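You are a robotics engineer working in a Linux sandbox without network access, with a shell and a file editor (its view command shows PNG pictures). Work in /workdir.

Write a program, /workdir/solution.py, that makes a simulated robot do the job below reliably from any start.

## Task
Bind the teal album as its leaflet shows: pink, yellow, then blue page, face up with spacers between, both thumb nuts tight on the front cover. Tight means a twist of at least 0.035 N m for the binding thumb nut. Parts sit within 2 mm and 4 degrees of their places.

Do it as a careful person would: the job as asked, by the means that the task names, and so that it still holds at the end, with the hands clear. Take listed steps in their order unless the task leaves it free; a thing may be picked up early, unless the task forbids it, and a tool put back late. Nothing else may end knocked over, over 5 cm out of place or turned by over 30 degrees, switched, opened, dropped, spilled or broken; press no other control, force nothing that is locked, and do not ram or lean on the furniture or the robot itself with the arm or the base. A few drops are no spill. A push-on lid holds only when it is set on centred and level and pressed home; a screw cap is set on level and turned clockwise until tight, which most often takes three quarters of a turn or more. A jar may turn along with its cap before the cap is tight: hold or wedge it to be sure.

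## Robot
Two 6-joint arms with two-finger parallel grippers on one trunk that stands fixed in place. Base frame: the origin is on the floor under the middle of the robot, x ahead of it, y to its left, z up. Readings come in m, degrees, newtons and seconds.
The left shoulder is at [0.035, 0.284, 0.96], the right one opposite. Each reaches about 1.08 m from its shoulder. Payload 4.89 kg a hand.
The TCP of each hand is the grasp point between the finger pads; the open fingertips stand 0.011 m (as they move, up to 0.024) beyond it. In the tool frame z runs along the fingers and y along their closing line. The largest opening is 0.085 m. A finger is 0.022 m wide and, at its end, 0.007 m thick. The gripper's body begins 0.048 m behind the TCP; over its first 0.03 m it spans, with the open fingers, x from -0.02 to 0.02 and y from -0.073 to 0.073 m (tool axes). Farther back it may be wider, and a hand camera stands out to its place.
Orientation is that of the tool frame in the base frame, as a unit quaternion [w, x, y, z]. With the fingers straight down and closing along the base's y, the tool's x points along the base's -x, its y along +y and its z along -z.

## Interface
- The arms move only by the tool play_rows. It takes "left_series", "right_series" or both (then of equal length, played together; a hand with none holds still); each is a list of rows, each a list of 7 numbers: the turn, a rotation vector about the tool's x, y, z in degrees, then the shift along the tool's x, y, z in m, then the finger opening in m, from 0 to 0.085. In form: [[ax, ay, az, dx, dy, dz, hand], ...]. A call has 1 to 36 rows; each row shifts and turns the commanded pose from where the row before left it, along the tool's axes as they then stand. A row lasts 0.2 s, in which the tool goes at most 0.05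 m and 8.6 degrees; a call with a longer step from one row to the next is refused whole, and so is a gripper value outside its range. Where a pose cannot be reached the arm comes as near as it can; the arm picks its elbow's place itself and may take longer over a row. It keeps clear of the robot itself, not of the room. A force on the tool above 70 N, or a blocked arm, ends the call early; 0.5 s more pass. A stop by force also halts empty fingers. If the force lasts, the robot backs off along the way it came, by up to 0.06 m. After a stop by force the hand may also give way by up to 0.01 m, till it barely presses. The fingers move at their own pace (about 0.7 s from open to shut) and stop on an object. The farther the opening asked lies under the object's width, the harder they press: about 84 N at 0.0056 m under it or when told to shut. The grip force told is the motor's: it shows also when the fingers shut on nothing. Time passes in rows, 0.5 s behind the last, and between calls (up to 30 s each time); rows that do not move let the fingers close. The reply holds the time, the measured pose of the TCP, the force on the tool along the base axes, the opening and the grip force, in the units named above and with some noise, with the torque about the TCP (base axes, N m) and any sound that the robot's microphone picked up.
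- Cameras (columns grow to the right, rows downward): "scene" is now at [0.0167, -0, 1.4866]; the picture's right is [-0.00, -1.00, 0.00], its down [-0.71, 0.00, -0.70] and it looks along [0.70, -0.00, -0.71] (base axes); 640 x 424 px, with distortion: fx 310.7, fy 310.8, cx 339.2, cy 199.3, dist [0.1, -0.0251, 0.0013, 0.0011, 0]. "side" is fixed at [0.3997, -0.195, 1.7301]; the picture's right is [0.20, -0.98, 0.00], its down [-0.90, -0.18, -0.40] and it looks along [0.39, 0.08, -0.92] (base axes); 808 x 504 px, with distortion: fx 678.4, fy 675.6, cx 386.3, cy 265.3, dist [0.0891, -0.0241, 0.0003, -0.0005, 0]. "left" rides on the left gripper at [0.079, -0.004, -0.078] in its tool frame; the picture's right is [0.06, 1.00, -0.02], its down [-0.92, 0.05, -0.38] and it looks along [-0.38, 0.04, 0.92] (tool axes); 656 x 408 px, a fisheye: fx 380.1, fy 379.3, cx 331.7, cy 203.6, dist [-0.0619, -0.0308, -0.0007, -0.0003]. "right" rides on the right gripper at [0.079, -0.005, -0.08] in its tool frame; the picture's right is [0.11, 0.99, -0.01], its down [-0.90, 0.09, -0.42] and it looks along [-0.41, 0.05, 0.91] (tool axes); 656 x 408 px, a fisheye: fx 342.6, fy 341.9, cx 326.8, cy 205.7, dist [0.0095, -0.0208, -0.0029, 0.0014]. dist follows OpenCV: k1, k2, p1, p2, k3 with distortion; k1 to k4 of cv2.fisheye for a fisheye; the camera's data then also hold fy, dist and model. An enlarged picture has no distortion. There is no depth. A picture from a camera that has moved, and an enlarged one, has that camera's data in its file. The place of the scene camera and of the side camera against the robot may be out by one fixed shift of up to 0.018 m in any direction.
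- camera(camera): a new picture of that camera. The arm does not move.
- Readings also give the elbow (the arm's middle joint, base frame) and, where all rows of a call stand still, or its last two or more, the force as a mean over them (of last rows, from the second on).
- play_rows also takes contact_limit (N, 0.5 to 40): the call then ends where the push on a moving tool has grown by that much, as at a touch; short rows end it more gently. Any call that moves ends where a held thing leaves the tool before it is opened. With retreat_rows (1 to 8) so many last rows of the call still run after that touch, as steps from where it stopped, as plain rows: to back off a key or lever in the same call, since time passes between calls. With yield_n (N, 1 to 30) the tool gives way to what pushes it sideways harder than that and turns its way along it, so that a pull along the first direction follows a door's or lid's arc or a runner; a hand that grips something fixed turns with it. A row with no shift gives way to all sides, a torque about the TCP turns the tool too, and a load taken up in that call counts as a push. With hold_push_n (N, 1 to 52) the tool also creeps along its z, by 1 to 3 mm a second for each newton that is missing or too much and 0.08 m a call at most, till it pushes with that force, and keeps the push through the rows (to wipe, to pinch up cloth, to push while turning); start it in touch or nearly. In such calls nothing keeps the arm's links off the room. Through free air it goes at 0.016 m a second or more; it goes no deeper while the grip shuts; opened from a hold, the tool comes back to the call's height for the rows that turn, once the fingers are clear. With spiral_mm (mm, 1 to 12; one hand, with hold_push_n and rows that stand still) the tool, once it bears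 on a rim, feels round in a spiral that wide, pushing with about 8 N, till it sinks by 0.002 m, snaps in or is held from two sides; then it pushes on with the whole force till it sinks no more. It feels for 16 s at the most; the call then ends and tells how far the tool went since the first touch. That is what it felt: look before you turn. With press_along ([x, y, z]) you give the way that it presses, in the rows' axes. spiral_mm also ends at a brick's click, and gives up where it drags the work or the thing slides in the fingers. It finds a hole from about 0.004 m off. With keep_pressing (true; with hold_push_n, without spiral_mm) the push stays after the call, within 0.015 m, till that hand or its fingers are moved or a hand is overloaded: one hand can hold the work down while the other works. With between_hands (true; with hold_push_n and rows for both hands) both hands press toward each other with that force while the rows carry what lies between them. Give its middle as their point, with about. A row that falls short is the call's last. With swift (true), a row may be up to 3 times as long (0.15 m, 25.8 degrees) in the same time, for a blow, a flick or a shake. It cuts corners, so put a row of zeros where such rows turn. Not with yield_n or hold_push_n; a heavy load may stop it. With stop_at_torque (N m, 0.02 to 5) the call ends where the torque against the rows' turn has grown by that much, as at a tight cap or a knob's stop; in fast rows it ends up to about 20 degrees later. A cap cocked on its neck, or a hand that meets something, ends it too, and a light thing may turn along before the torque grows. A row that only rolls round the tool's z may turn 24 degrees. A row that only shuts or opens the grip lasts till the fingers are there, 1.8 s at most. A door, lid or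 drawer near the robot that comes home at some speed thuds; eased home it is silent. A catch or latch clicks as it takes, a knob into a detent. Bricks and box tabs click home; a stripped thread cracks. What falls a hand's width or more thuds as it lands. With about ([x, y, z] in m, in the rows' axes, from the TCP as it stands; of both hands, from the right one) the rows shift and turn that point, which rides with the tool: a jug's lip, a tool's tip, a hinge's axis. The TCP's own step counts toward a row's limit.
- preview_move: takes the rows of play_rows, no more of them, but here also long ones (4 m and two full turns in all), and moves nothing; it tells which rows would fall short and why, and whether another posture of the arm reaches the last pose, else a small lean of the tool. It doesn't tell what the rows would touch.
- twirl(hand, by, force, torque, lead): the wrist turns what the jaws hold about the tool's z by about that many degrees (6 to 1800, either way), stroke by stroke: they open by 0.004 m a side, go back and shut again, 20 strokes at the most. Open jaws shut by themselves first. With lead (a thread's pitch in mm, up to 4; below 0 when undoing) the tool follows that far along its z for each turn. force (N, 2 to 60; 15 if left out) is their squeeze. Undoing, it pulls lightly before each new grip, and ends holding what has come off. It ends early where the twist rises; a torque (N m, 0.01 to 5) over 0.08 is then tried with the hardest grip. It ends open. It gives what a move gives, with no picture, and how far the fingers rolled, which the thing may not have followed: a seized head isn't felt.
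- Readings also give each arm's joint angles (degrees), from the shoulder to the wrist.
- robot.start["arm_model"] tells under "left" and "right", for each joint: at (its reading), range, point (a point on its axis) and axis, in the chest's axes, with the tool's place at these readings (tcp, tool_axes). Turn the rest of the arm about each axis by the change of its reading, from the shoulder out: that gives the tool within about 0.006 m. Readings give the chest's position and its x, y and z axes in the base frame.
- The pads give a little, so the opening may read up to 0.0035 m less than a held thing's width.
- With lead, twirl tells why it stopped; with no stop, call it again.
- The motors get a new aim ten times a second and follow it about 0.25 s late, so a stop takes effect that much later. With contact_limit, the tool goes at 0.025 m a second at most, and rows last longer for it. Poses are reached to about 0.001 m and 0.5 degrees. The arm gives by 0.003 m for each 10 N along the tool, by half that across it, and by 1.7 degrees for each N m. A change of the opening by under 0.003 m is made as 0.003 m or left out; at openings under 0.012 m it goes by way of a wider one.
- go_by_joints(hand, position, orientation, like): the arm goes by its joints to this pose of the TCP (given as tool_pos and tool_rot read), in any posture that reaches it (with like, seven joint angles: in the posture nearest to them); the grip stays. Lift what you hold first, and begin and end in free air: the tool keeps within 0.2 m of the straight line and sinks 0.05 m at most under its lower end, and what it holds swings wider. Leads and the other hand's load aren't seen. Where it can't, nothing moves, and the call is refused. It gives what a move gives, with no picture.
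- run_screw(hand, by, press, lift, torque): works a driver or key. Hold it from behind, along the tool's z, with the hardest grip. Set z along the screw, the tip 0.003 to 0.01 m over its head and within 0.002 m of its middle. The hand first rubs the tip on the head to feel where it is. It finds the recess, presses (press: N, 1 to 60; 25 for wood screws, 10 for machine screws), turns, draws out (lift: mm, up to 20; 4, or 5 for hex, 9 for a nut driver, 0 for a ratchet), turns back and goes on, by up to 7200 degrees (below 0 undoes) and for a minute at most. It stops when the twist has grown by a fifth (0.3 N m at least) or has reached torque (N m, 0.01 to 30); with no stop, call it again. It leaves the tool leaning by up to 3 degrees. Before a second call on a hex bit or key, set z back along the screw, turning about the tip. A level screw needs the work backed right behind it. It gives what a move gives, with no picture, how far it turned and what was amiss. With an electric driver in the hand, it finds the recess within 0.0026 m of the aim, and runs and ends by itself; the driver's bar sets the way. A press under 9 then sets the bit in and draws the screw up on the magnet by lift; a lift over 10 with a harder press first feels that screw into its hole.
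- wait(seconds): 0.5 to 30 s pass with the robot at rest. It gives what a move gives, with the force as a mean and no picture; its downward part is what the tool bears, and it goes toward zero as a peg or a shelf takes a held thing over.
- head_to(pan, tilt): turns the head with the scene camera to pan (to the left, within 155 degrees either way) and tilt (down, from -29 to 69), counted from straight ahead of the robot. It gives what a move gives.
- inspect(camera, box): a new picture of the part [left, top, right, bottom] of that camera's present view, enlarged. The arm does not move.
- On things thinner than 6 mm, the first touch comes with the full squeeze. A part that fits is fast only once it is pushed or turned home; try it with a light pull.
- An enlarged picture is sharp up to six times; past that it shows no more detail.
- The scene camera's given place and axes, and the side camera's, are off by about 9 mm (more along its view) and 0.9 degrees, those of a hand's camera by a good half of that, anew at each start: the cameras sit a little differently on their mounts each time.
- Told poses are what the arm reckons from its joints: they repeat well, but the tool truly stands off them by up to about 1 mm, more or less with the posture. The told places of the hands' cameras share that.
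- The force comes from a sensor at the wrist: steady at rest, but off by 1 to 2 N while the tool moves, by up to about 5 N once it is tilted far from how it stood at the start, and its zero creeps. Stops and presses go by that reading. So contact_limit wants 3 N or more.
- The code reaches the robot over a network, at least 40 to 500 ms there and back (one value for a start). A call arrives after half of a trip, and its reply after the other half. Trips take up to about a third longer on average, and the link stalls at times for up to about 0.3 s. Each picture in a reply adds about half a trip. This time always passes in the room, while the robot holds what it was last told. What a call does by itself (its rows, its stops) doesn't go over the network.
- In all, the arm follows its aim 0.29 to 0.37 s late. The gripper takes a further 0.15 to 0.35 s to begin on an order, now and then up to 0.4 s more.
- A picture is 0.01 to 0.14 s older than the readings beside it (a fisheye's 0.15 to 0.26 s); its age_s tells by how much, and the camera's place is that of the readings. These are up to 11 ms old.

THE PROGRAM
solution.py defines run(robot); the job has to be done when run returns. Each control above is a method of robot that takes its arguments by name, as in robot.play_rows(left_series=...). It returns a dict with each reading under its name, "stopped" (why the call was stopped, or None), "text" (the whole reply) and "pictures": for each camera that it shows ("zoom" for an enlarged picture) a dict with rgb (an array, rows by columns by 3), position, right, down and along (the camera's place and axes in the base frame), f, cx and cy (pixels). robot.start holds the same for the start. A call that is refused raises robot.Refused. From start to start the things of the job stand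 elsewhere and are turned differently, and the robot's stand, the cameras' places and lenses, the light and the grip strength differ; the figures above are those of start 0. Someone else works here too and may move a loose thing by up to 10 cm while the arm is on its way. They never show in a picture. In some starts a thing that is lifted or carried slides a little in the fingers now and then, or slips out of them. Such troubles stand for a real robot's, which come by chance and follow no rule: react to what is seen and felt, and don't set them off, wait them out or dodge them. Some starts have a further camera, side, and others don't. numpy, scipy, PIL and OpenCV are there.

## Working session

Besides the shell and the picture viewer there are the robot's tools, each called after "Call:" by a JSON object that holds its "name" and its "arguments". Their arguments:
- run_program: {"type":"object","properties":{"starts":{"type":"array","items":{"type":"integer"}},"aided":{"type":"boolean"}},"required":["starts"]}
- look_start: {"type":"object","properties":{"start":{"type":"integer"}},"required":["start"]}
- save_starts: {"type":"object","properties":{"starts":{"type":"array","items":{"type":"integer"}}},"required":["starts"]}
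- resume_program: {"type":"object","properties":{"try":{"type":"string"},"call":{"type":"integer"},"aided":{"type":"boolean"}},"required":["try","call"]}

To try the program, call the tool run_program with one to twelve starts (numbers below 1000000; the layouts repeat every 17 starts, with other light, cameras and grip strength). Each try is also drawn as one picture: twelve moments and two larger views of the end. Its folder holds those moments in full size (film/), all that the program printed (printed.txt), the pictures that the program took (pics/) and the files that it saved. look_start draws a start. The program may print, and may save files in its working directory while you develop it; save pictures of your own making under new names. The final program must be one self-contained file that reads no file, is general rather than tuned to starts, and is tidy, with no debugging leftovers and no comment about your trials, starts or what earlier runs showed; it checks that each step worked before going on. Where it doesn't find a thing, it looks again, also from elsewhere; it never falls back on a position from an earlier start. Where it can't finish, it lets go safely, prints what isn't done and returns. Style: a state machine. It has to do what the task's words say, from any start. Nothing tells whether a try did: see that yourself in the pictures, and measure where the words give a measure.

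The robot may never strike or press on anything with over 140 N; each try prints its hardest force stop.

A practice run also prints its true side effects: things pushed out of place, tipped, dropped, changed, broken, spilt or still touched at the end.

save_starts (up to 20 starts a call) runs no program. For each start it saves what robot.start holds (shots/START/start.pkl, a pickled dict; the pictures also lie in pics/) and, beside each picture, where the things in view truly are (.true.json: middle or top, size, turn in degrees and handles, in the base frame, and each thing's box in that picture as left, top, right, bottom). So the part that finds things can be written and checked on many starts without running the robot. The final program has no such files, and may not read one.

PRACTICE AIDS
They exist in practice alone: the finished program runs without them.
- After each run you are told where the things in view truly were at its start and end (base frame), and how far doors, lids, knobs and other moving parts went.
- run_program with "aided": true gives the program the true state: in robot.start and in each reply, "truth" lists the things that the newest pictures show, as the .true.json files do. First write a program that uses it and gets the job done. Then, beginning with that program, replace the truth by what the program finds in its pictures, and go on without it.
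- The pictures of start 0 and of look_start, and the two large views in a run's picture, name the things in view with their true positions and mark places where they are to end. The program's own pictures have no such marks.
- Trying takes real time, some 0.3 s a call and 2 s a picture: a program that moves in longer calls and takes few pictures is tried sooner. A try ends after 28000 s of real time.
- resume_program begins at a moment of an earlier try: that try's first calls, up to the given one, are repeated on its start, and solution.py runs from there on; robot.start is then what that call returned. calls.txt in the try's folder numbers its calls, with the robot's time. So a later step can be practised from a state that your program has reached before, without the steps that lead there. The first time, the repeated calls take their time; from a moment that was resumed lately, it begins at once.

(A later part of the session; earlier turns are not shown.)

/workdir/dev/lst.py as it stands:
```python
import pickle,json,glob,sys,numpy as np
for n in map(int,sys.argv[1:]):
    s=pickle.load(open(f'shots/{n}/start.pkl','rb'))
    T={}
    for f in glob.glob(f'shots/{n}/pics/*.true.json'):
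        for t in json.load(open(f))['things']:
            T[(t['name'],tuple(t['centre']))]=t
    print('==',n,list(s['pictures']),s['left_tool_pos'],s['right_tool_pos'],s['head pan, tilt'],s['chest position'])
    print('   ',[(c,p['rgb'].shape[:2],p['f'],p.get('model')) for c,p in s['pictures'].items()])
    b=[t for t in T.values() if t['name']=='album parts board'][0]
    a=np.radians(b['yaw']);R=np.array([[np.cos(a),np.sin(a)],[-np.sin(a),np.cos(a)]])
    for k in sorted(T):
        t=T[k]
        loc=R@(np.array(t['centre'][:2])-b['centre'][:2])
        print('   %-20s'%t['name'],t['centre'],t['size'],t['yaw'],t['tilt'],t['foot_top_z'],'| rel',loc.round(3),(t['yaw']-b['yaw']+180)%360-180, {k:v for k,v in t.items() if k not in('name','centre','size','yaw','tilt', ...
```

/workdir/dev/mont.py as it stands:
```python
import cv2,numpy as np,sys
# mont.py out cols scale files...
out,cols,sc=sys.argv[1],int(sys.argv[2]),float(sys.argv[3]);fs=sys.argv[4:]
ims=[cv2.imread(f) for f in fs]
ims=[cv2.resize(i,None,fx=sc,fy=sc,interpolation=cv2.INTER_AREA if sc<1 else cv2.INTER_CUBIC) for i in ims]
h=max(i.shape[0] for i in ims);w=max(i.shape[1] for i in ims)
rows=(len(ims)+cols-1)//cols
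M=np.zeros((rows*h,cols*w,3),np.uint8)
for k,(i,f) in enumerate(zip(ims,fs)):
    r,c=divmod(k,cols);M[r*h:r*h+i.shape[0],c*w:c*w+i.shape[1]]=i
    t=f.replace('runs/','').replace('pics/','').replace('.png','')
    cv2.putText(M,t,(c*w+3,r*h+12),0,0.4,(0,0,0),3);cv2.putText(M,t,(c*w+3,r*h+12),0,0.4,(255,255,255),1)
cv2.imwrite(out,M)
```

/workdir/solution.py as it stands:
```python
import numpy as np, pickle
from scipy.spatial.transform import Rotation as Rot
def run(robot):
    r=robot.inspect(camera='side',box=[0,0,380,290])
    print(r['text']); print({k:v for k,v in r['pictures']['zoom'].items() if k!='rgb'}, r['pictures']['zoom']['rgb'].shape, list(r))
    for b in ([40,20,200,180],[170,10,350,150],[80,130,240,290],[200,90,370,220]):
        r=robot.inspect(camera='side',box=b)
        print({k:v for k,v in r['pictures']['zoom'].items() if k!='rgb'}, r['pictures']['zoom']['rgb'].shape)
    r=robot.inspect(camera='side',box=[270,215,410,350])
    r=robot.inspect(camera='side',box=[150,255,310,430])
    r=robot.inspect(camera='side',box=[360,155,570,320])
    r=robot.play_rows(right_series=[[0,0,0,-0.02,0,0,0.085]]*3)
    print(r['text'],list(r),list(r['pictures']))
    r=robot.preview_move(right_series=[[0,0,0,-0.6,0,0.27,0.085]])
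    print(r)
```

View /workdir/dev/m.png

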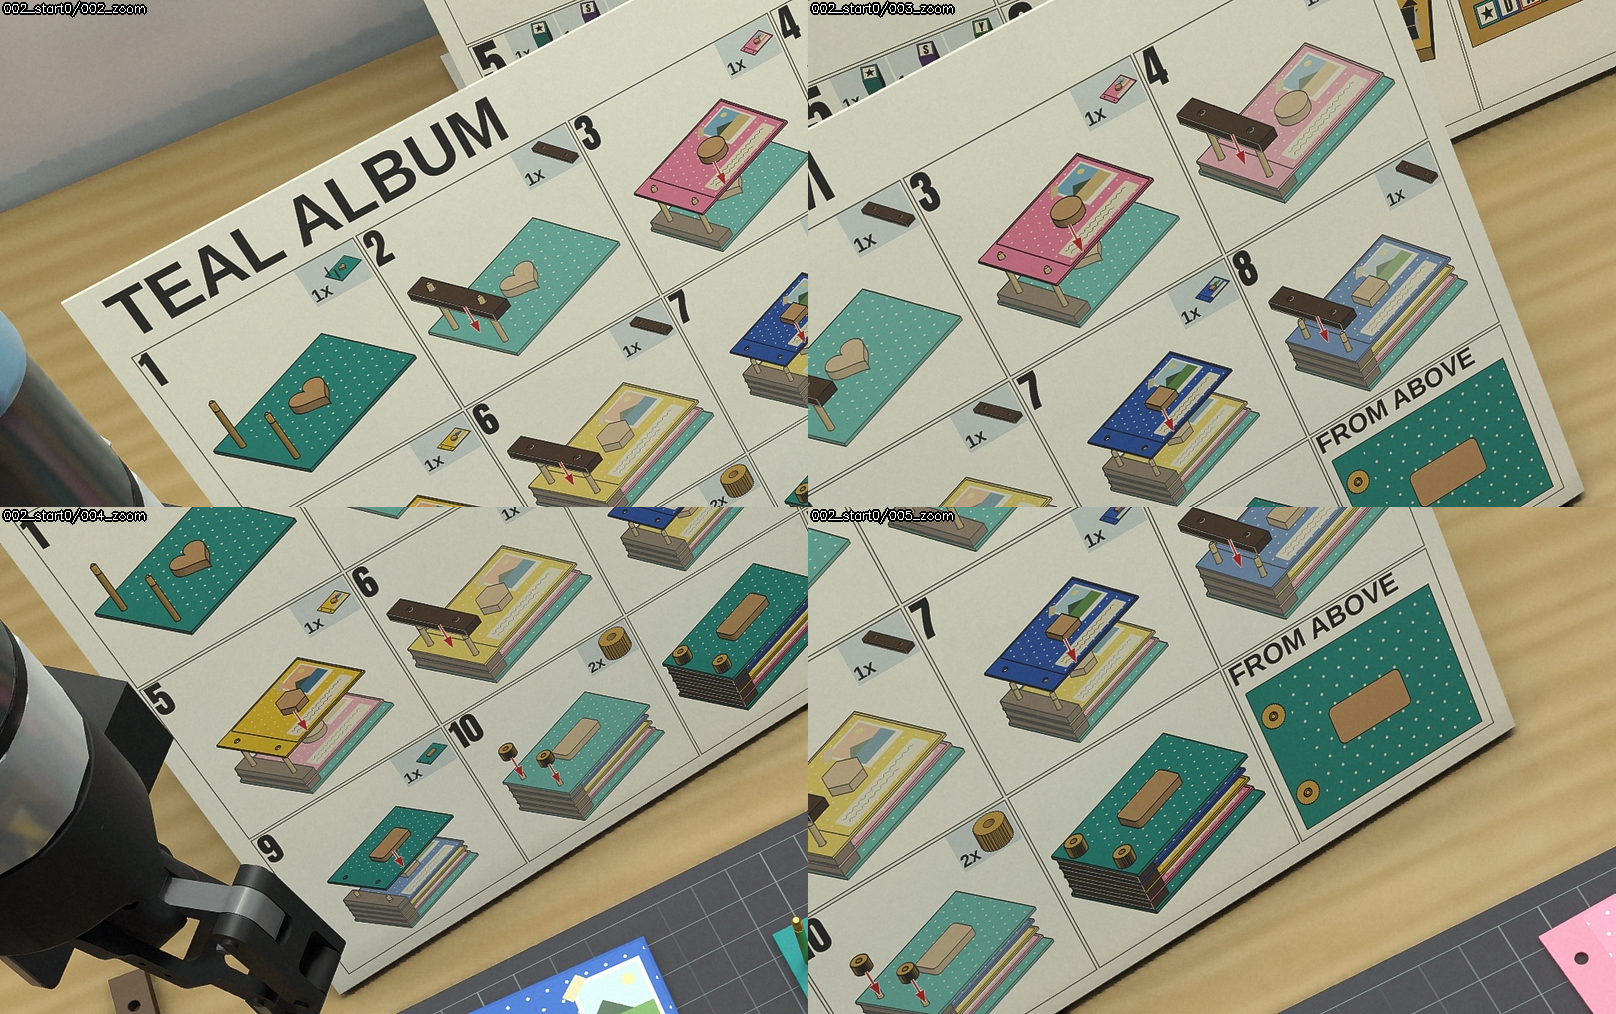

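View /workdir/dev/m2.png

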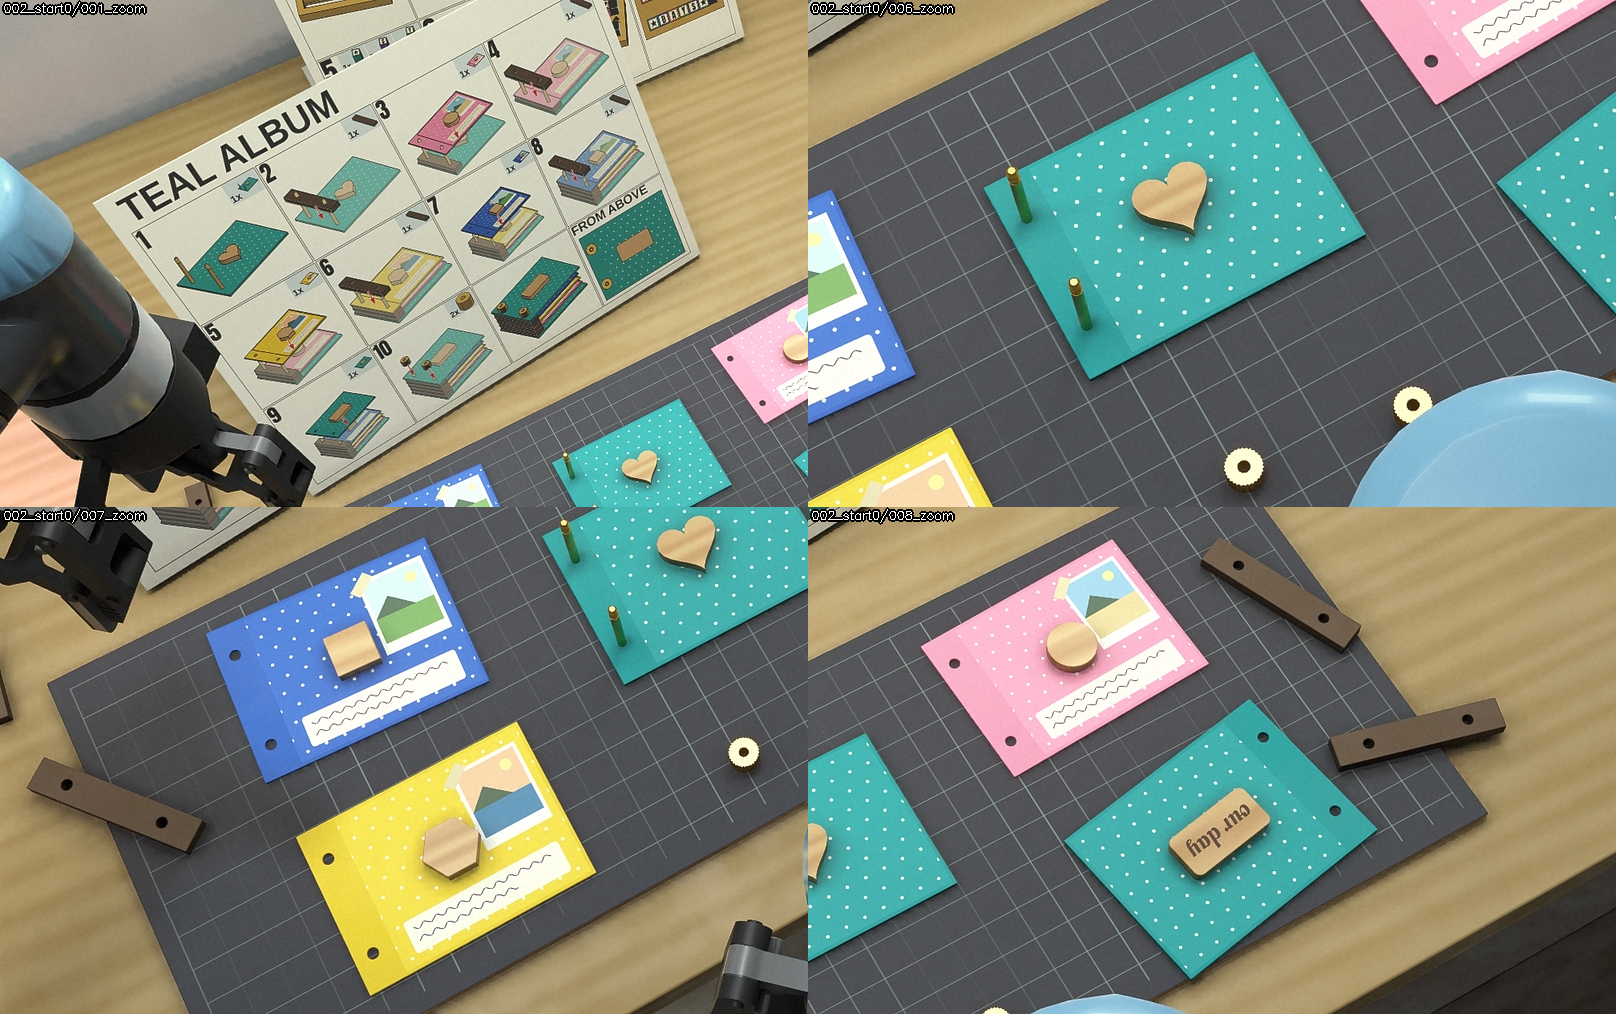

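```bash
cd /workdir; cat > dev/lib0.py <<'E'
import numpy as np, pickle, cv2
from scipy.spatial.transform import Rotation as Rot
UP=np.array([0,0,1.])
def unit(v): return np.asarray(v,float)/np.linalg.norm(v)
def flat(deg): return np.array([np.cos(np.radians(deg)),np.sin(np.radians(deg)),0])
def down(h):
    x=flat(h); return np.column_stack([x,np.cross(-UP,x),-UP])
class Arm:
    def __init__(s,robot,side):
        s.robot=robot; s.side=side; s.read(robot.start); s.open=0.085 if s.width>0.08 else s.width
    def read(s,r):
        s.r=r
        s.p=np.array(r[s.side+'_tool_pos']); w,x,y,z=r[s.side+'_tool_rot']; s.R=Rot.from_quat([x,y,z,w]).as_matrix()
        s.width=r[s.side+'_gripper_width']; s.F=np.array(r[s.side+'_ft_force']); s.T=np.array(r[s.side+'_wrist_torque'])
        return r
    def play(s,rows,**kw):
        for i in range(0,len(rows),36):
            r=s.read(s.robot.play_rows(**{s.side+'_series':[list(map(float,x)) for x in rows[i:i+36]]},**kw))
            if r['stopped']: break
        return r
    def move(s,p,R=None,op=None,step=0.03,hold=0,**kw):
        R=s.R if R is None else R
        if op is not None: s.open=op
        rv=Rot.from_matrix(s.R.T@R).as_rotvec(degrees=True)
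        n=int(max(1,np.ceil(np.linalg.norm(p-s.p)/step),np.ceil(np.linalg.norm(rv)/8)))
        rows=[];C=s.R
        for i in range(n):
            rows.append([*(rv/n),*(C.T@(p-s.p)/n),s.open]); C=C@Rot.from_rotvec(rv/n,degrees=True).as_matrix()
        rows+=[[0]*6+[s.open]]*hold
        r=s.play(rows,**kw)
        print(s.side,'t',r['clock'],'n',n,'err mm',((s.p-p)*1e3).round(1),'deg',Rot.from_matrix(s.R@R.T).as_rotvec(degrees=True).round(2),'F',s.F,'T',s.T,'w',s.width,r[s.side+'_grip_force'],r['stopped'])
        return r
    def grip(s,op,n=1):
        s.open=op; r=s.play([[0]*6+[op]]*n); print('grip',op,'t',r['clock'],s.p,s.width,r[s.side+'_grip_force'],s.F,s.T,r['stopped']); return r
def thing(robot,name):
    return [t for t in robot.start['truth'] if t['name']==name]
E
cat dev/lib0.py - > solution.py <<'E'
def run(robot):
    L=Arm(robot,'left');A=Arm(robot,'right')
    L.move(np.array([0.35,0.55,1.05]))
    b=thing(robot,'album back cover')[0]; c=np.array(b['centre']); z=b['foot_top_z'][0]; c[2]=z; yaw=b['yaw']
    def shot(*boxes):
        r=robot.camera(camera='right'); print(r['text'][:200],list(r)[:6])
        for bx in boxes:
            r=robot.inspect(camera='right',box=bx); print(bx,{k:v for k,v in r['pictures']['zoom'].items() if k!='rgb'}, r['pictures']['zoom']['rgb'].shape)
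    R=down(yaw+180)
    A.move(c+UP*0.2,R); shot([0,0,656,408],[164,102,492,306])
    for i in range(3): A.move(c+UP*0.2,R)
    A.move(c+UP*0.09,R,op=0.035,hold=2); shot([100,0,556,280],[0,0,200,120])
    robot.inspect(camera='scene',box=[290,100,420,210])
    robot.inspect(camera='side',box=[200,140,450,350])
    for i in range(3): A.move(c+UP*0.09,R,hold=2)
    for d in (0.0002,0.0005,0.001,0.002):
        p=A.p.copy(); A.play([[0,0,0,d,0,0,A.open]]); print(d,(A.R.T@(A.p-p)*1e3).round(2))
        p=A.p.copy(); A.play([[0,0,0,0,0,0,A.open]]*3); print('still',(A.R.T@(A.p-p)*1e3).round(2))
        p=A.p.copy(); A.play([[0,0,0,-d,0,0,A.open]]); print(-d,(A.R.T@(A.p-p)*1e3).round(2))
    # touch the mat with various openings
    R=down(yaw-90)
    spot=c+flat(yaw-90)*0.075
    A.move(spot+UP*0.09,R)
    for op in (0.0,0.017,0.03,0.045,0.06,0.085):
        A.move(spot+UP*0.035,R,op=op,hold=5)
        r=A.move(spot+UP*0.005,R,step=0.001,contact_limit=3)
        print('touch',op,A.width,A.p[2]-z)
        if op==0: print(r['text'])
        A.grip(op,3)
    A.move(spot+UP*0.05,R,op=0.035)
    n=thing(robot,'binding thumb nut')[0]; n=np.array(n['centre'])
    A.move(n+UP*0.05,R); shot([250,130,410,250])
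    s=min(thing(robot,'spacer strip'),key=lambda t:t['centre'][1]); sc=np.array(s['centre'])
    A.move(sc+UP*0.07,down(s['yaw']+90)); shot([164,60,492,306])
    s=thing(robot,'yellow album page')[0]; sc=np.array(s['centre'])
    A.move(A.p+UP*0.03)
    A.move(sc+UP*0.1,down(s['yaw']+180)); shot([100,0,556,280])
E
```

```text
(no output)
```

Call:
{"name": "run_program", "arguments": {"starts": [0], "aided": true}}

```text
start 0: the program ran to its end; ended at 96 s after 59 calls; force stops 0; side effects: none; picture: runs/003_start0/film.png
truly, at the start (base frame, m): spacer strip middle [0.599, 0.218, 0.752], turned 171.0 degrees; pink album page middle [0.94, -0.141, 0.753], turned -45.0 degrees; spacer strip middle [0.665, 0.323, 0.746], turned -55.0 degrees; yellow album page middle [0.61, 0.048, 0.753], turned -48.0 degrees; spacer strip middle [0.931, -0.329, 0.752], turned 27.0 degrees; blue album page middle [0.7, 0.129, 0.753], turned -51.0 degrees; spacer strip middle [0.999, -0.247, 0.752], turned 155.0 degrees; album front cover middle [0.854, -0.238, 0.753], turned 141.0 degrees; binding thumb nut middle [0.69, -0.087, 0.753], turned 24.0 degrees; binding thumb nut middle [0.729, -0.147, 0.753], turned -25.0 degrees; album leaflet middle [0.936, 0.179, 0.875], turned -41.0 degrees; album back cover middle [0.794, -0.032, 0.773], turned -48.0 degrees; album parts board middle [0.775, -0.047, 0.745], turned -48.0 degrees
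truly, at the end (base frame, m): spacer strip middle [0.599, 0.218, 0.752], turned 171.0 degrees; pink album page middle [0.94, -0.141, 0.753], turned -45.0 degrees; spacer strip middle [0.665, 0.323, 0.746], turned -55.0 degrees; yellow album page middle [0.61, 0.048, 0.753], turned -48.0 degrees; spacer strip middle [0.931, -0.329, 0.752], turned 27.0 degrees; blue album page middle [0.7, 0.129, 0.753], turned -51.0 degrees; spacer strip middle [0.999, -0.247, 0.752], turned 155.0 degrees; album front cover middle [0.854, -0.238, 0.753], turned 141.0 degrees; binding thumb nut middle [0.69, -0.087, 0.753], turned 23.0 degrees; binding thumb nut middle [0.729, -0.147, 0.753], turned -25.0 degrees; album parts board middle [0.775, -0.047, 0.745], turned -48.0 degrees; album back cover middle [0.794, -0.032, 0.773], turned -48.0 degrees; album leaflet middle [0.936, 0.179, 0.875], turned -41.0 degrees; yellow t-shirt middle [0.484, 0.806, 0.744], its own corners (two of the hem, then the upper outer ends) [[0.431, 0.557, 0.744], [0.231, 0.782, 0.745], [0.407, 1.045, 0.745], [0.713, 0.701, 0.745]], the middle of its top edge [0.619, 0.926, 0.744], 100% lying open
0.2 -0.3 13.6] deg [ 0.04 -0.11 -0.06] F [ 0.2 -0.4  0.4] T [0.07 0.04 0.01] w 0.0601 0.5 stopped in row 19 (right hand): the force on the tool changed by as much as was asked; the commanded pose now lies on the row's line, as far along as the tool got
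touch 0.06 0.0601 0.01859999999999995
grip 0.06 t 72.7 [ 0.7385 -0.0825  0.7666] 0.0601 0.0 [ 0.1 -0.5  0.3] [0.07 0.02 0.01] None
right t 74.7 n 1 err mm [ 0.1 -0.3 -0.4] deg [-0.43 -0.16 -0.06] F [ 0.1 -0.6 -0.2] T [0.08 0.03 0.  ] w 0.085 0.1 None
right t 80.9 n 30 err mm [ 0.3 -0.3  5.5] deg [ 0.04 -0.11 -0.06] F [-0.2 -0.8  0.7] T [ 0.1  -0.03  0.  ] w 0.085 0.5 stopped in row 28 (right hand): the force on the tool changed by as much as was asked; the commanded pose now lies on the row's line, as far along as the tool got
touch 0.085 0.085 0.010499999999999954
grip 0.085 t 82.4 [ 0.7386 -0.0825  0.7585] 0.085 0.1 [-0.4 -0.7  0.2] [ 0.09 -0.04  0.01] None
right t 84.2 n 2 err mm [ 0.1 -0.   0.3] deg [0.13 0.3  0.45] F [-0.5 -0.6 -0.2] T [ 0.08 -0.05 -0.01] w 0.0353 0.3 None
right t 85.5 n 2 err mm [-0.4 -0.1 -0.1] deg [-0.35 -0.38 -0.06] F [ 0.4 -0.3 -0.3] T [0.06 0.07 0.01] w 0.0353 0.1 None
taken ['stopped', 'text', 'taken', 'truth', 'pictures']
[250, 130, 410, 250] {'position': array([ 0.6326, -0.1436,  0.8834]), 'right': array([-0.7451,  0.667 ,  0.0013]), 'down': array([0.6067, 0.6771, 0.4164]), 'along': array([ 0.2768,  0.3111, -0.9092]), 'f': 1357.0, 'cx': 314.5, 'cy': 393.6, 'age_s': 0.18} (656, 656, 3)
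right t 89.6 n 14 err mm [-0.8 -0.1 -1.8] deg [ 0.38  0.17 -0.09] F [-0.5 -0.4 -0.5] T [ 0.04 -0.05 -0.01] w 0.0353 0.1 None
taken ['stopped', 'text', 'taken', 'truth', 'pictures']
[164, 60, 492, 306] {'position': array([ 0.8893, -0.2604,  0.9011]), 'right': array([0.8379, 0.5458, 0.0138]), 'down': array([ 0.4921, -0.7659,  0.4138]), 'along': array([ 0.2364, -0.34  , -0.9103]), 'f': 589.0, 'cx': 325.1, 'cy': 377.2, 'age_s': 0.188} (656, 656, 3)
right t 91.4 n 2 err mm [0.3 0.  0.3] deg [-0.02 -0.26  0.16] F [-0.3 -0.4 -0.3] T [ 0.07 -0.02 -0.01] w 0.0353 0.0 None
right t 95.8 n 17 err mm [0.9 1.4 0. ] deg [-0.42  0.19 -0.16] F [ 0.3 -0.6 -0.1] T [ 0.08  0.05 -0.01] w 0.0353 0.1 None
taken ['stopped', 'text', 'taken', 'truth', 'pictures']
[100, 0, 556, 280] {'position': array([0.5544, 0.1061, 0.9338]), 'right': array([0.6704, 0.742 , 0.0035]), 'down': array([ 0.6727, -0.6098,  0.4192]), 'along': array([ 0.3131, -0.2787, -0.9079]), 'f': 348.4, 'cx': 325.2, 'cy': 430.8, 'age_s': 0.183} (656, 656, 3)
```

Call:
{"name": "save_starts", "arguments": {"starts": [20,21,22,23,24,25,26,27,28,29,30,31,32,33,1700,1701,54321,170003,999999,500000]}}

```text
shots/20: start.pkl, pics/000_scene.true.json, pics/000_right.true.json, pics/000_left.true.json, pics/000_side.true.json
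shots/21: start.pkl, pics/000_scene.true.json, pics/000_right.true.json, pics/000_left.true.json, pics/000_side.true.json
shots/22: start.pkl, pics/000_scene.true.json, pics/000_right.true.json, pics/000_left.true.json, pics/000_side.true.json
shots/23: start.pkl, pics/000_scene.true.json, pics/000_right.true.json, pics/000_left.true.json, pics/000_side.true.json
shots/24: start.pkl, pics/000_scene.true.json, pics/000_right.true.json, pics/000_left.true.json, pics/000_side.true.json
shots/25: start.pkl, pics/000_scene.true.json, pics/000_right.true.json, pics/000_left.true.json, pics/000_side.true.json
shots/26: start.pkl, pics/000_scene.true.json, pics/000_right.true.json, pics/000_left.true.json, pics/000_side.true.json
shots/27: start.pkl, pics/000_scene.true.json, pics/000_right.true.json, pics/000_left.true.json, pics/000_side.true.json
shots/28: start.pkl, pics/000_scene.true.json, pics/000_right.true.json, pics/000_left.true.json, pics/000_side.true.json
shots/29: start.pkl, pics/000_scene.true.json, pics/000_right.true.json, pics/000_left.true.json, pics/000_side.true.json
shots/30: start.pkl, pics/000_scene.true.json, pics/000_right.true.json, pics/000_left.true.json, pics/000_side.true.json
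shots/31: start.pkl, pics/000_scene.true.json, pics/000_right.true.json, pics/000_left.true.json, pics/000_side.true.json
shots/32: start.pkl, pics/000_scene.true.json, pics/000_right.true.json, pics/000_left.true.json, pics/000_side.true.json
shots/33: start.pkl, pics/000_scene.true.json, pics/000_right.true.json, pics/000_left.true.json, pics/000_side.true.json
shots/1700: start.pkl, pics/000_scene.true.json, pics/000_right.true.json, pics/000_left.true.json, pics/000_side.true.json
shots/1701: start.pkl, pics/000_scene.true.json, pics/000_right.true.json, pics/000_left.true.json, pics/000_side.true.json
shots/54321: start.pkl, pics/000_scene.true.json, pics/000_right.true.json, pics/000_left.true.json, pics/000_side.true.json
shots/170003: start.pkl, pics/000_scene.true.json, pics/000_right.true.json, pics/000_left.true.json, pics/000_side.true.json
shots/999999: start.pkl, pics/000_scene.true.json, pics/000_right.true.json, pics/000_left.true.json, pics/000_side.true.json
shots/500000: start.pkl, pics/000_scene.true.json, pics/000_right.true.json, pics/000_left.true.json, pics/000_side.true.json
```

```bash
cd /workdir; cut -c1-330 runs/003_start0/printed.txt | grep -v "^left_" | head -85; ls runs/003_start0/pics/*.png | xargs -n1 basename | tr '\n' ' '; python3 dev/lst.py 1700 170003 | cut -c1-110; python3 dev/mont.py dev/m.png 3 1 $(ls runs/003_start0/pics/*.png | grep -v 000_ | head -6);  python3 dev/mont.py dev/m2.png 3 1 $(ls runs/003_start0/pics/*zoom.png | tail -5)
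```

```text
left t 4.0 n 16 err mm [-1.1  0.1 -0.1] deg [-0.23 -0.11 -0.  ] F [ 0.4  0.3 -0.7] T [-0.01  0.05 -0.01] w 0.0853 0.0 None
right t 7.3 n 12 err mm [-0.1  0.1 -0.3] deg [-0.1   0.05 -0.16] F [ 0.1 -1.  -0.1] T [0.13 0.   0.01] w 0.0853 0.1 None
taken ['stopped', 'text', 'taken', 'truth', 'pictures']
[0, 0, 656, 408] {'position': array([0.7365, 0.0244, 1.0287]), 'right': array([0.6672, 0.7448, 0.0102]), 'down': array([ 0.6732, -0.6089,  0.4196]), 'along': array([ 0.3188, -0.2732, -0.9077]), 'f': 152.9, 'cx': 327.8, 'cy': 327.8, 'age_s': 0.185} (656, 656, 3)
[164, 102, 492, 306] {'position': array([0.7365, 0.0243, 1.0288]), 'right': array([0.6671, 0.7449, 0.0103]), 'down': array([ 0.6733, -0.6089,  0.4196]), 'along': array([ 0.3188, -0.2731, -0.9077]), 'f': 611.0, 'cx': 325.0, 'cy': 331.4, 'age_s': 0.168} (656, 656, 3)
right t 9.2 n 1 err mm [-0.2 -0.1  0.4] deg [-0.05 -0.1  -0.01] F [-0.5 -0.7 -0.1] T [ 0.09 -0.07  0.01] w 0.0853 0.0 None
right t 10.2 n 1 err mm [-0.2 -0.1  0.4] deg [-0.05 -0.1  -0.01] F [-0.3 -1.  -0.1] T [ 0.14 -0.05  0.  ] w 0.0853 0.0 None
right t 11.3 n 1 err mm [ 0.8 -0.1  0.3] deg [-0.05 -0.1  -0.01] F [-0.4 -0.9 -0.1] T [ 0.11 -0.05  0.01] w 0.0853 0.1 None
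right t 13.3 n 4 err mm [-1.3  0.3 -0.6] deg [ 0.26  0.01 -0.01] F [-0.4 -0.9 -0.1] T [ 0.14 -0.04  0.01] w 0.0353 0.3 None
taken ['stopped', 'text', 'taken', 'truth', 'pictures']
[100, 0, 556, 280] {'position': array([0.7356, 0.0246, 0.9185]), 'right': array([0.667 , 0.745 , 0.0111]), 'down': array([ 0.6749, -0.6104,  0.4147]), 'along': array([ 0.3157, -0.2691, -0.9099]), 'f': 348.4, 'cx': 325.2, 'cy': 430.8, 'age_s': 0.172} (656, 656, 3)
[0, 0, 200, 120] {'position': array([0.7356, 0.0245, 0.9185]), 'right': array([0.667 , 0.745 , 0.0111]), 'down': array([ 0.6749, -0.6105,  0.4146]), 'along': array([ 0.3157, -0.2691, -0.9099]), 'f': 349.7, 'cx': 749.7, 'cy': 749.7, 'age_s': 0.194} (656, 656, 3)
right t 16.0 n 1 err mm [0.7 0.4 0.3] deg [ 0.2   0.16 -0.01] F [-0.5 -0.5  0.1] T [ 0.07 -0.05  0.01] w 0.0353 0.0 None
right t 17.4 n 1 err mm [-0.1  0.3 -0.3] deg [-0.36  0.04 -0.01] F [-0.5 -1.   0.2] T [ 0.14 -0.06  0.01] w 0.0353 0.1 None
right t 18.8 n 1 err mm [-0.1 -0.7  0. ] deg [ 0.2   0.16 -0.01] F [ 0.  -0.4 -0.2] T [0.05 0.02 0.  ] w 0.0353 0.1 None
0.0002 [-0.  -0.   0.1]
still [0. 0. 0.]
-0.0002 [0. 0. 0.]
0.0005 [0. 0. 0.]
still [0. 0. 0.]
-0.0005 [0. 0. 0.]
0.001 [1.43 0.21 0.01]
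still [0. 0. 0.]
-0.001 [-1.35 -0.    0.09]
0.002 [ 2.23  0.66 -0.19]
still [0. 0. 0.]
-0.002 [-1.89 -0.89  0.19]
right t 36.1 n 12 err mm [ 0.4 -0.1  0.5] deg [ 0.04 -0.11  0.09] F [-0.4 -0.4 -0.5] T [ 0.06 -0.03  0.  ] w 0.0353 0.0 None
right t 38.3 n 2 err mm [-0.1 -0.1 -0.6] deg [ 0.04 -0.11 -0.06] F [-0.2 -0.5  0.2] T [ 0.06 -0.03  0.01] w 0.0 62.1 None
right t 41.9 n 30 err mm [ 0.  -0.  18.6] deg [ 0.04 -0.11 -0.06] F [-0.6 -0.9  0.8] T [ 0.12 -0.07  0.  ] w 0.0 73.2 stopped in row 15 (right hand): the force on the tool changed by as much as was asked; the commanded pose now lies on the row's line, as far along as the tool got
touch 0.0 0.0 0.023599999999999954
clock: 41.9
right_tool_pos: [0.7383, -0.0822, 0.7716]
right_tool_rot: [0.001, -0.358, 0.934, 0.0]
right_ft_force: [-0.6, -0.9, 0.8]
right_wrist_torque: [0.12, -0.07, 0.0]
right_gripper_width: 0.0
right_grip_force: 73.2
right_joint angles: [16.3, 49.5, 0.0, 75.2, 124.7, 90.0, -25.7]
right_elbow: [0.3682, -0.3228, 1.236]
right joints allow a turn about the tool's z of: [200.0, -150.0]
chest position: [-0.0001, -0.0002, 0.9601]
chest axes: [[1.0, 0.0, 0.0], [0.0, 1.0, 0.0], [0.0, 0.0, 1.0]]
head pan, tilt: [0.0, 45.4]
stopped in row 15 (right hand): the force on the tool changed by as much as was asked; the commanded pose now lies on the row's line, as far along as the tool got
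grip 0.0 t 43.4 [ 0.7382 -0.0822  0.7716] 0.0 61.8 [-0.4 -1.2  0.2] [ 0.16 -0.05  0.  ] None
right t 45.4 n 1 err mm [-0.1  0.2 -0.4] deg [ 0.04 -0.11 -0.06] F [ 0.1 -0.2 -0.4] T [ 0.03  0.02 -0.01] w 0.0169 0.1 None
right t 48.9 n 30 err mm [-0.1  0.2 18.6] deg [ 0.    0.   -0.06] F [ 0.3 -0.3  0.3] T [0.05 0.03 0.  ] w 0.0169 0.0 stopped in row 14 (right hand): the force on the tool changed by as much as was asked; the commanded pose now lies on the row's line, as far along as the tool got
touch 0.017 0.0169 0.023599999999999954
grip 0.017 t 50.3 [ 0.7382 -0.0821  0.7717] 0.0169 0.1 [ 0.3 -0.5 -0.1] [0.08 0.05 0.01] None
right t 52.4 n 1 err mm [-0.1  0.2 -0.2] deg [ 0.04 -0.11 -0.06] F [-0.5 -0.6 -0.2] T [ 0.09 -0.06 -0.01] w 0.0299 0.1 None
right t 56.0 n 30 err mm [ 0.  -0.4 18.1] deg [ 0.    0.   -0.06] F [ 0.  -0.7  0.4] T [0.09 0.01 0.01] w 0.0299 0.2 stopped in row 15 (right hand): the force on the tool changed by as much as was asked; the commanded pose now lies on the row's line, as far along as the tool got
touch 0.03 0.0299 0.02310000000000001
grip 0.03 t 57.5 [ 0.7383 -0.0826  0.7711] 0.0299 0.1 [-0.1 -0.7 -0.2] [ 0.1  -0.01  0.01] None
right t 59.5 n 1 err mm [0.3 0.3 0.6] deg [-0.53  0.41  0.45] F [-0.4 -0.3 -0.6] T [ 0.04 -0.06 -0.01] w 0.0446 0.1 None
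right t 63.3 n 31 err mm [-0.1  0.7 16.3] deg [ 0.09  0.4  -0.06] F [ 0.2 -0.8  0.6] T [0.1  0.01 0.  ] w 0.0446 0.1 stopped in row 16 (right hand): the force on the tool changed by as much as was asked; the commanded pose now lies on the row's line, as far along as the tool got
touch 0.045 0.0446 0.021299999999999986
grip 0.045 t 64.8 [ 0.7382 -0.0815  0.7694] 0.0446 0.0 [-0.1 -0.7  0.2] [ 0.09 -0.01  0.  ] None
right t 66.8 n 1 err mm [-0.2 -0.7 -0.1] deg [ 0.19 -0.17 -0.06] F [-0.5 -0.5 -0.5] T [ 0.06 -0.06 -0.01] w 0.0601 0.1 None
right t 71.3 n 30 err mm [ 0.2 -0.3 13.6] deg [ 0.04 -0.11 -0.06] F [ 0.2 -0.4  0.4] T [0.07 0.04 0.01] w 0.0601 0.5 stopped in row 19 (right hand): the force on the tool changed by as much as was asked; the commanded pose now lies on the row's line, as far along as the tool got
touch 0.06 0.0601 0.01859999999999995
grip 0.06 t 72.7 [ 0.7385 -0.0825  0.7666] 0.0601 0.0 [ 0.1 -0.5  0.3] [0.07 0.02 0.01] None
right t 74.7 n 1 err mm [ 0.1 -0.3 -0.4] deg [-0.43 -0.16 -0.06] F [ 0.1 -0.6 -0.2] T [0.08 0.03 0.  ] w 0.085 0.1 None
right t 80.9 n 30 err mm [ 0.3 -0.3  5.5] deg [ 0.04 -0.11 -0.06] F [-0.2 -0.8  0.7] T [ 0.1  -0.03  0.  ] w 0.085 0.5 stopped in row 28 (right hand): the force on the tool changed by as much as was asked; the commanded pose now lies on the row's line, as far along as the tool got
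touch 0.085 0.085 0.010499999999999954
grip 0.085 t 82.4 [ 0.7386 -0.0825  0.7585] 0.085 0.1 [-0.4 -0.7  0.2] [ 0.09 -0.04  0.01] None
right t 84.2 n 2 err mm [ 0.1 -0.   0.3] deg [0.13 0.3  0.45] F [-0.5 -0.6 -0.2] T [ 0.08 -0.05 -0.01] w 0.0353 0.3 None
right t 85.5 n 2 err mm [-0.4 -0.1 -0.1] deg [-0.35 -0.38 -0.06] F [ 0.4 -0.3 -0.3] T [0.06 0.07 0.01] w 0.0353 0.1 None
taken ['stopped', 'text', 'taken', 'truth', 'pictures']
[250, 130, 410, 250] {'position': array([ 0.6326, -0.1436,  0.8834]), 'right': array([-0.7451,  0.667 ,  0.0013]), 'down': array([0.6067, 0.6771, 0.4164]), 'along': array([ 0.2768,  0.3111, -0.9092]), 'f': 1357.0, 'cx': 314.5, 'cy': 393.6, 'age_s': 0.18} (656, 656, 3)
right t 89.6 n 14 err mm [-0.8 -0.1 -1.8] deg [ 0.38  0.17 -0.09] F [-0.5 -0.4 -0.5] T [ 0.04 -0.05 -0.01] w 0.0353 0.1 None
taken ['stopped', 'text', 'taken', 'truth', 'pictures']
[164, 60, 492, 306] {'position': array([ 0.8893, -0.2604,  0.9011]), 'right': array([0.8379, 0.5458, 0.0138]), 'down': array([ 0.4921, -0.7659,  0.4138]), 'along': array([ 0.2364, -0.34  , -0.9103]), 'f': 589.0, 'cx': 325.1, 'cy': 377.2, 'age_s': 0.188} (656, 656, 3)
right t 91.4 n 2 err mm [0.3 0.  0.3] deg [-0.02 -0.26  0.16] F [-0.3 -0.4 -0.3] T [ 0.07 -0.02 -0.01] w 0.0353 0.0 None
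right t 95.8 n 17 err mm [0.9 1.4 0. ] deg [-0.42  0.19 -0.16] F [ 0.3 -0.6 -0.1] T [ 0.08  0.05 -0.01] w 0.0353 0.1 None
taken ['stopped', 'text', 'taken', 'truth', 'pictures']
[100, 0, 556, 280] {'position': array([0.5544, 0.1061, 0.9338]), 'right': array([0.6704, 0.742 , 0.0035]), 'down': array([ 0.6727, -0.6098,  0.4192]), 'along': array([ 0.3131, -0.2787, -0.9079]), 'f': 348.4, 'cx': 325.2, 'cy': 430.8, 'age_s': 0.183} (656, 656, 3)
000_left.png 000_right.png 000_scene.png 000_side.png 004_right.png 005_zoom.png 006_zoom.png 012_right.png 013_zoom.png 014_zoom.png 015_zoom.png 016_zoom.png 063_right.png 064_zoom.png 067_right.png 068_zoom.png 072_right.png 073_zoom.png == 1700 ['scene', 'right', 'left', 'side'] [0.5404, 0.149, 1.0427] [0.6292, -0.2745, 1.0586] [5.6, 46.6] [0.00
    [('scene', (424, 640), 313.4, 'radial'), ('right', (408, 656), 349.3, 'fisheye'), ('left', (408, 656), 336
   album back cover     [0.794, -0.032, 0.773] [0.128, 0.097, 0.051] -48.0 0 [0.748, 0.799] | rel [0.002 0.023
   album front cover    [0.854, -0.238, 0.753] [0.128, 0.097, 0.011] 141.0 0 [0.748, 0.758] | rel [ 0.196 -0.0
   album leaflet        [0.936, 0.179, 0.875] [0.42, 0.193, 0.265] -41.0 0 [0.742, 1.007] | rel [-0.059  0.27 
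   album parts board    [0.775, -0.046, 0.745] [0.646, 0.252, 0.006] -48.0 0 [0.742, 0.748] | rel [0. 0.] 0.0 
   binding thumb nut    [0.69, -0.087, 0.753] [0.016, 0.016, 0.011] 24.0 0 [0.748, 0.758] | rel [-0.026 -0.091
   binding thumb nut    [0.729, -0.147, 0.753] [0.016, 0.016, 0.011] -25.0 0 [0.748, 0.758] | rel [ 0.044 -0.1
   blue album page      [0.7, 0.129, 0.753] [0.123, 0.091, 0.01] -51.0 0 [0.748, 0.757] | rel [-0.18   0.061] 
   pink album page      [0.94, -0.14, 0.753] [0.123, 0.091, 0.01] -45.0 0 [0.748, 0.758] | rel [0.18 0.06] 3.0
   spacer strip         [0.599, 0.218, 0.752] [0.017, 0.091, 0.008] 171.0 0 [0.748, 0.756] | rel [-0.314  0.04
   spacer strip         [0.665, 0.323, 0.746] [0.017, 0.091, 0.008] -55.0 0 [0.742, 0.75] | rel [-0.348  0.165
   spacer strip         [0.931, -0.329, 0.752] [0.017, 0.091, 0.008] 27.0 0 [0.748, 0.756] | rel [ 0.315 -0.07
   spacer strip         [0.999, -0.246, 0.752] [0.017, 0.091, 0.008] 155.0 0 [0.748, 0.756] | rel [0.299 0.033
   yellow album page    [0.61, 0.048, 0.753] [0.123, 0.091, 0.01] -48.0 0 [0.748, 0.757] | rel [-0.18 -0.06] 0
== 170003 ['scene', 'right', 'left', 'side'] [0.6153, 0.2519, 1.0396] [0.6118, -0.2181, 1.0159] [-0.7, 47.8] [
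    [('scene', (424, 640), 238.0, 'radial'), ('right', (408, 656), 363.2, 'fisheye'), ('left', (408, 656), 367
   album back cover     [0.787, 0.032, 0.766] [0.128, 0.097, 0.051] -43.0 0 [0.74, 0.791] | rel [0.002 0.023] 
   album front cover    [0.854, -0.203, 0.745] [0.128, 0.097, 0.011] -146.0 0 [0.74, 0.751] | rel [ 0.211 -0.1
   album leaflet        [0.937, 0.213, 0.867] [0.42, 0.193, 0.265] -42.0 0 [0.734, 0.999] | rel [-0.012  0.258
   album parts board    [0.77, 0.016, 0.737] [0.657, 0.25, 0.006] -43.0 0 [0.734, 0.74] | rel [0. 0.] 0.0 
   binding thumb nut    [0.687, -0.013, 0.745] [0.016, 0.016, 0.011] 85.0 0 [0.74, 0.751] | rel [-0.041 -0.078
   binding thumb nut    [0.745, -0.11, 0.745] [0.016, 0.016, 0.011] 20.0 0 [0.74, 0.751] | rel [ 0.068 -0.109]
   blue album page      [0.678, 0.187, 0.745] [0.123, 0.091, 0.01] -46.0 0 [0.74, 0.75] | rel [-0.184  0.062] 
   pink album page      [0.944, -0.066, 0.745] [0.123, 0.091, 0.01] -40.0 0 [0.74, 0.75] | rel [0.183 0.059] 3
   spacer strip         [0.491, 0.248, 0.741] [0.017, 0.091, 0.008] 57.0 4 [0.734, 0.749] | rel [-0.362 -0.021
   spacer strip         [0.577, 0.32, 0.742] [0.017, 0.091, 0.008] -4.0 6 [0.734, 0.749] | rel [-0.348  0.091]
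   spacer strip         [0.943, -0.252, 0.744] [0.017, 0.091, 0.008] -38.0 0 [0.74, 0.748] | rel [ 0.309 -0.07
   spacer strip         [1.05, -0.134, 0.744] [0.017, 0.091, 0.008] -154.0 0 [0.74, 0.748] | rel [0.307 0.081]
   yellow album page    [0.595, 0.1, 0.745] [0.123, 0.091, 0.01] -43.0 0 [0.74, 0.75] | rel [-0.185 -0.058] 0.
```

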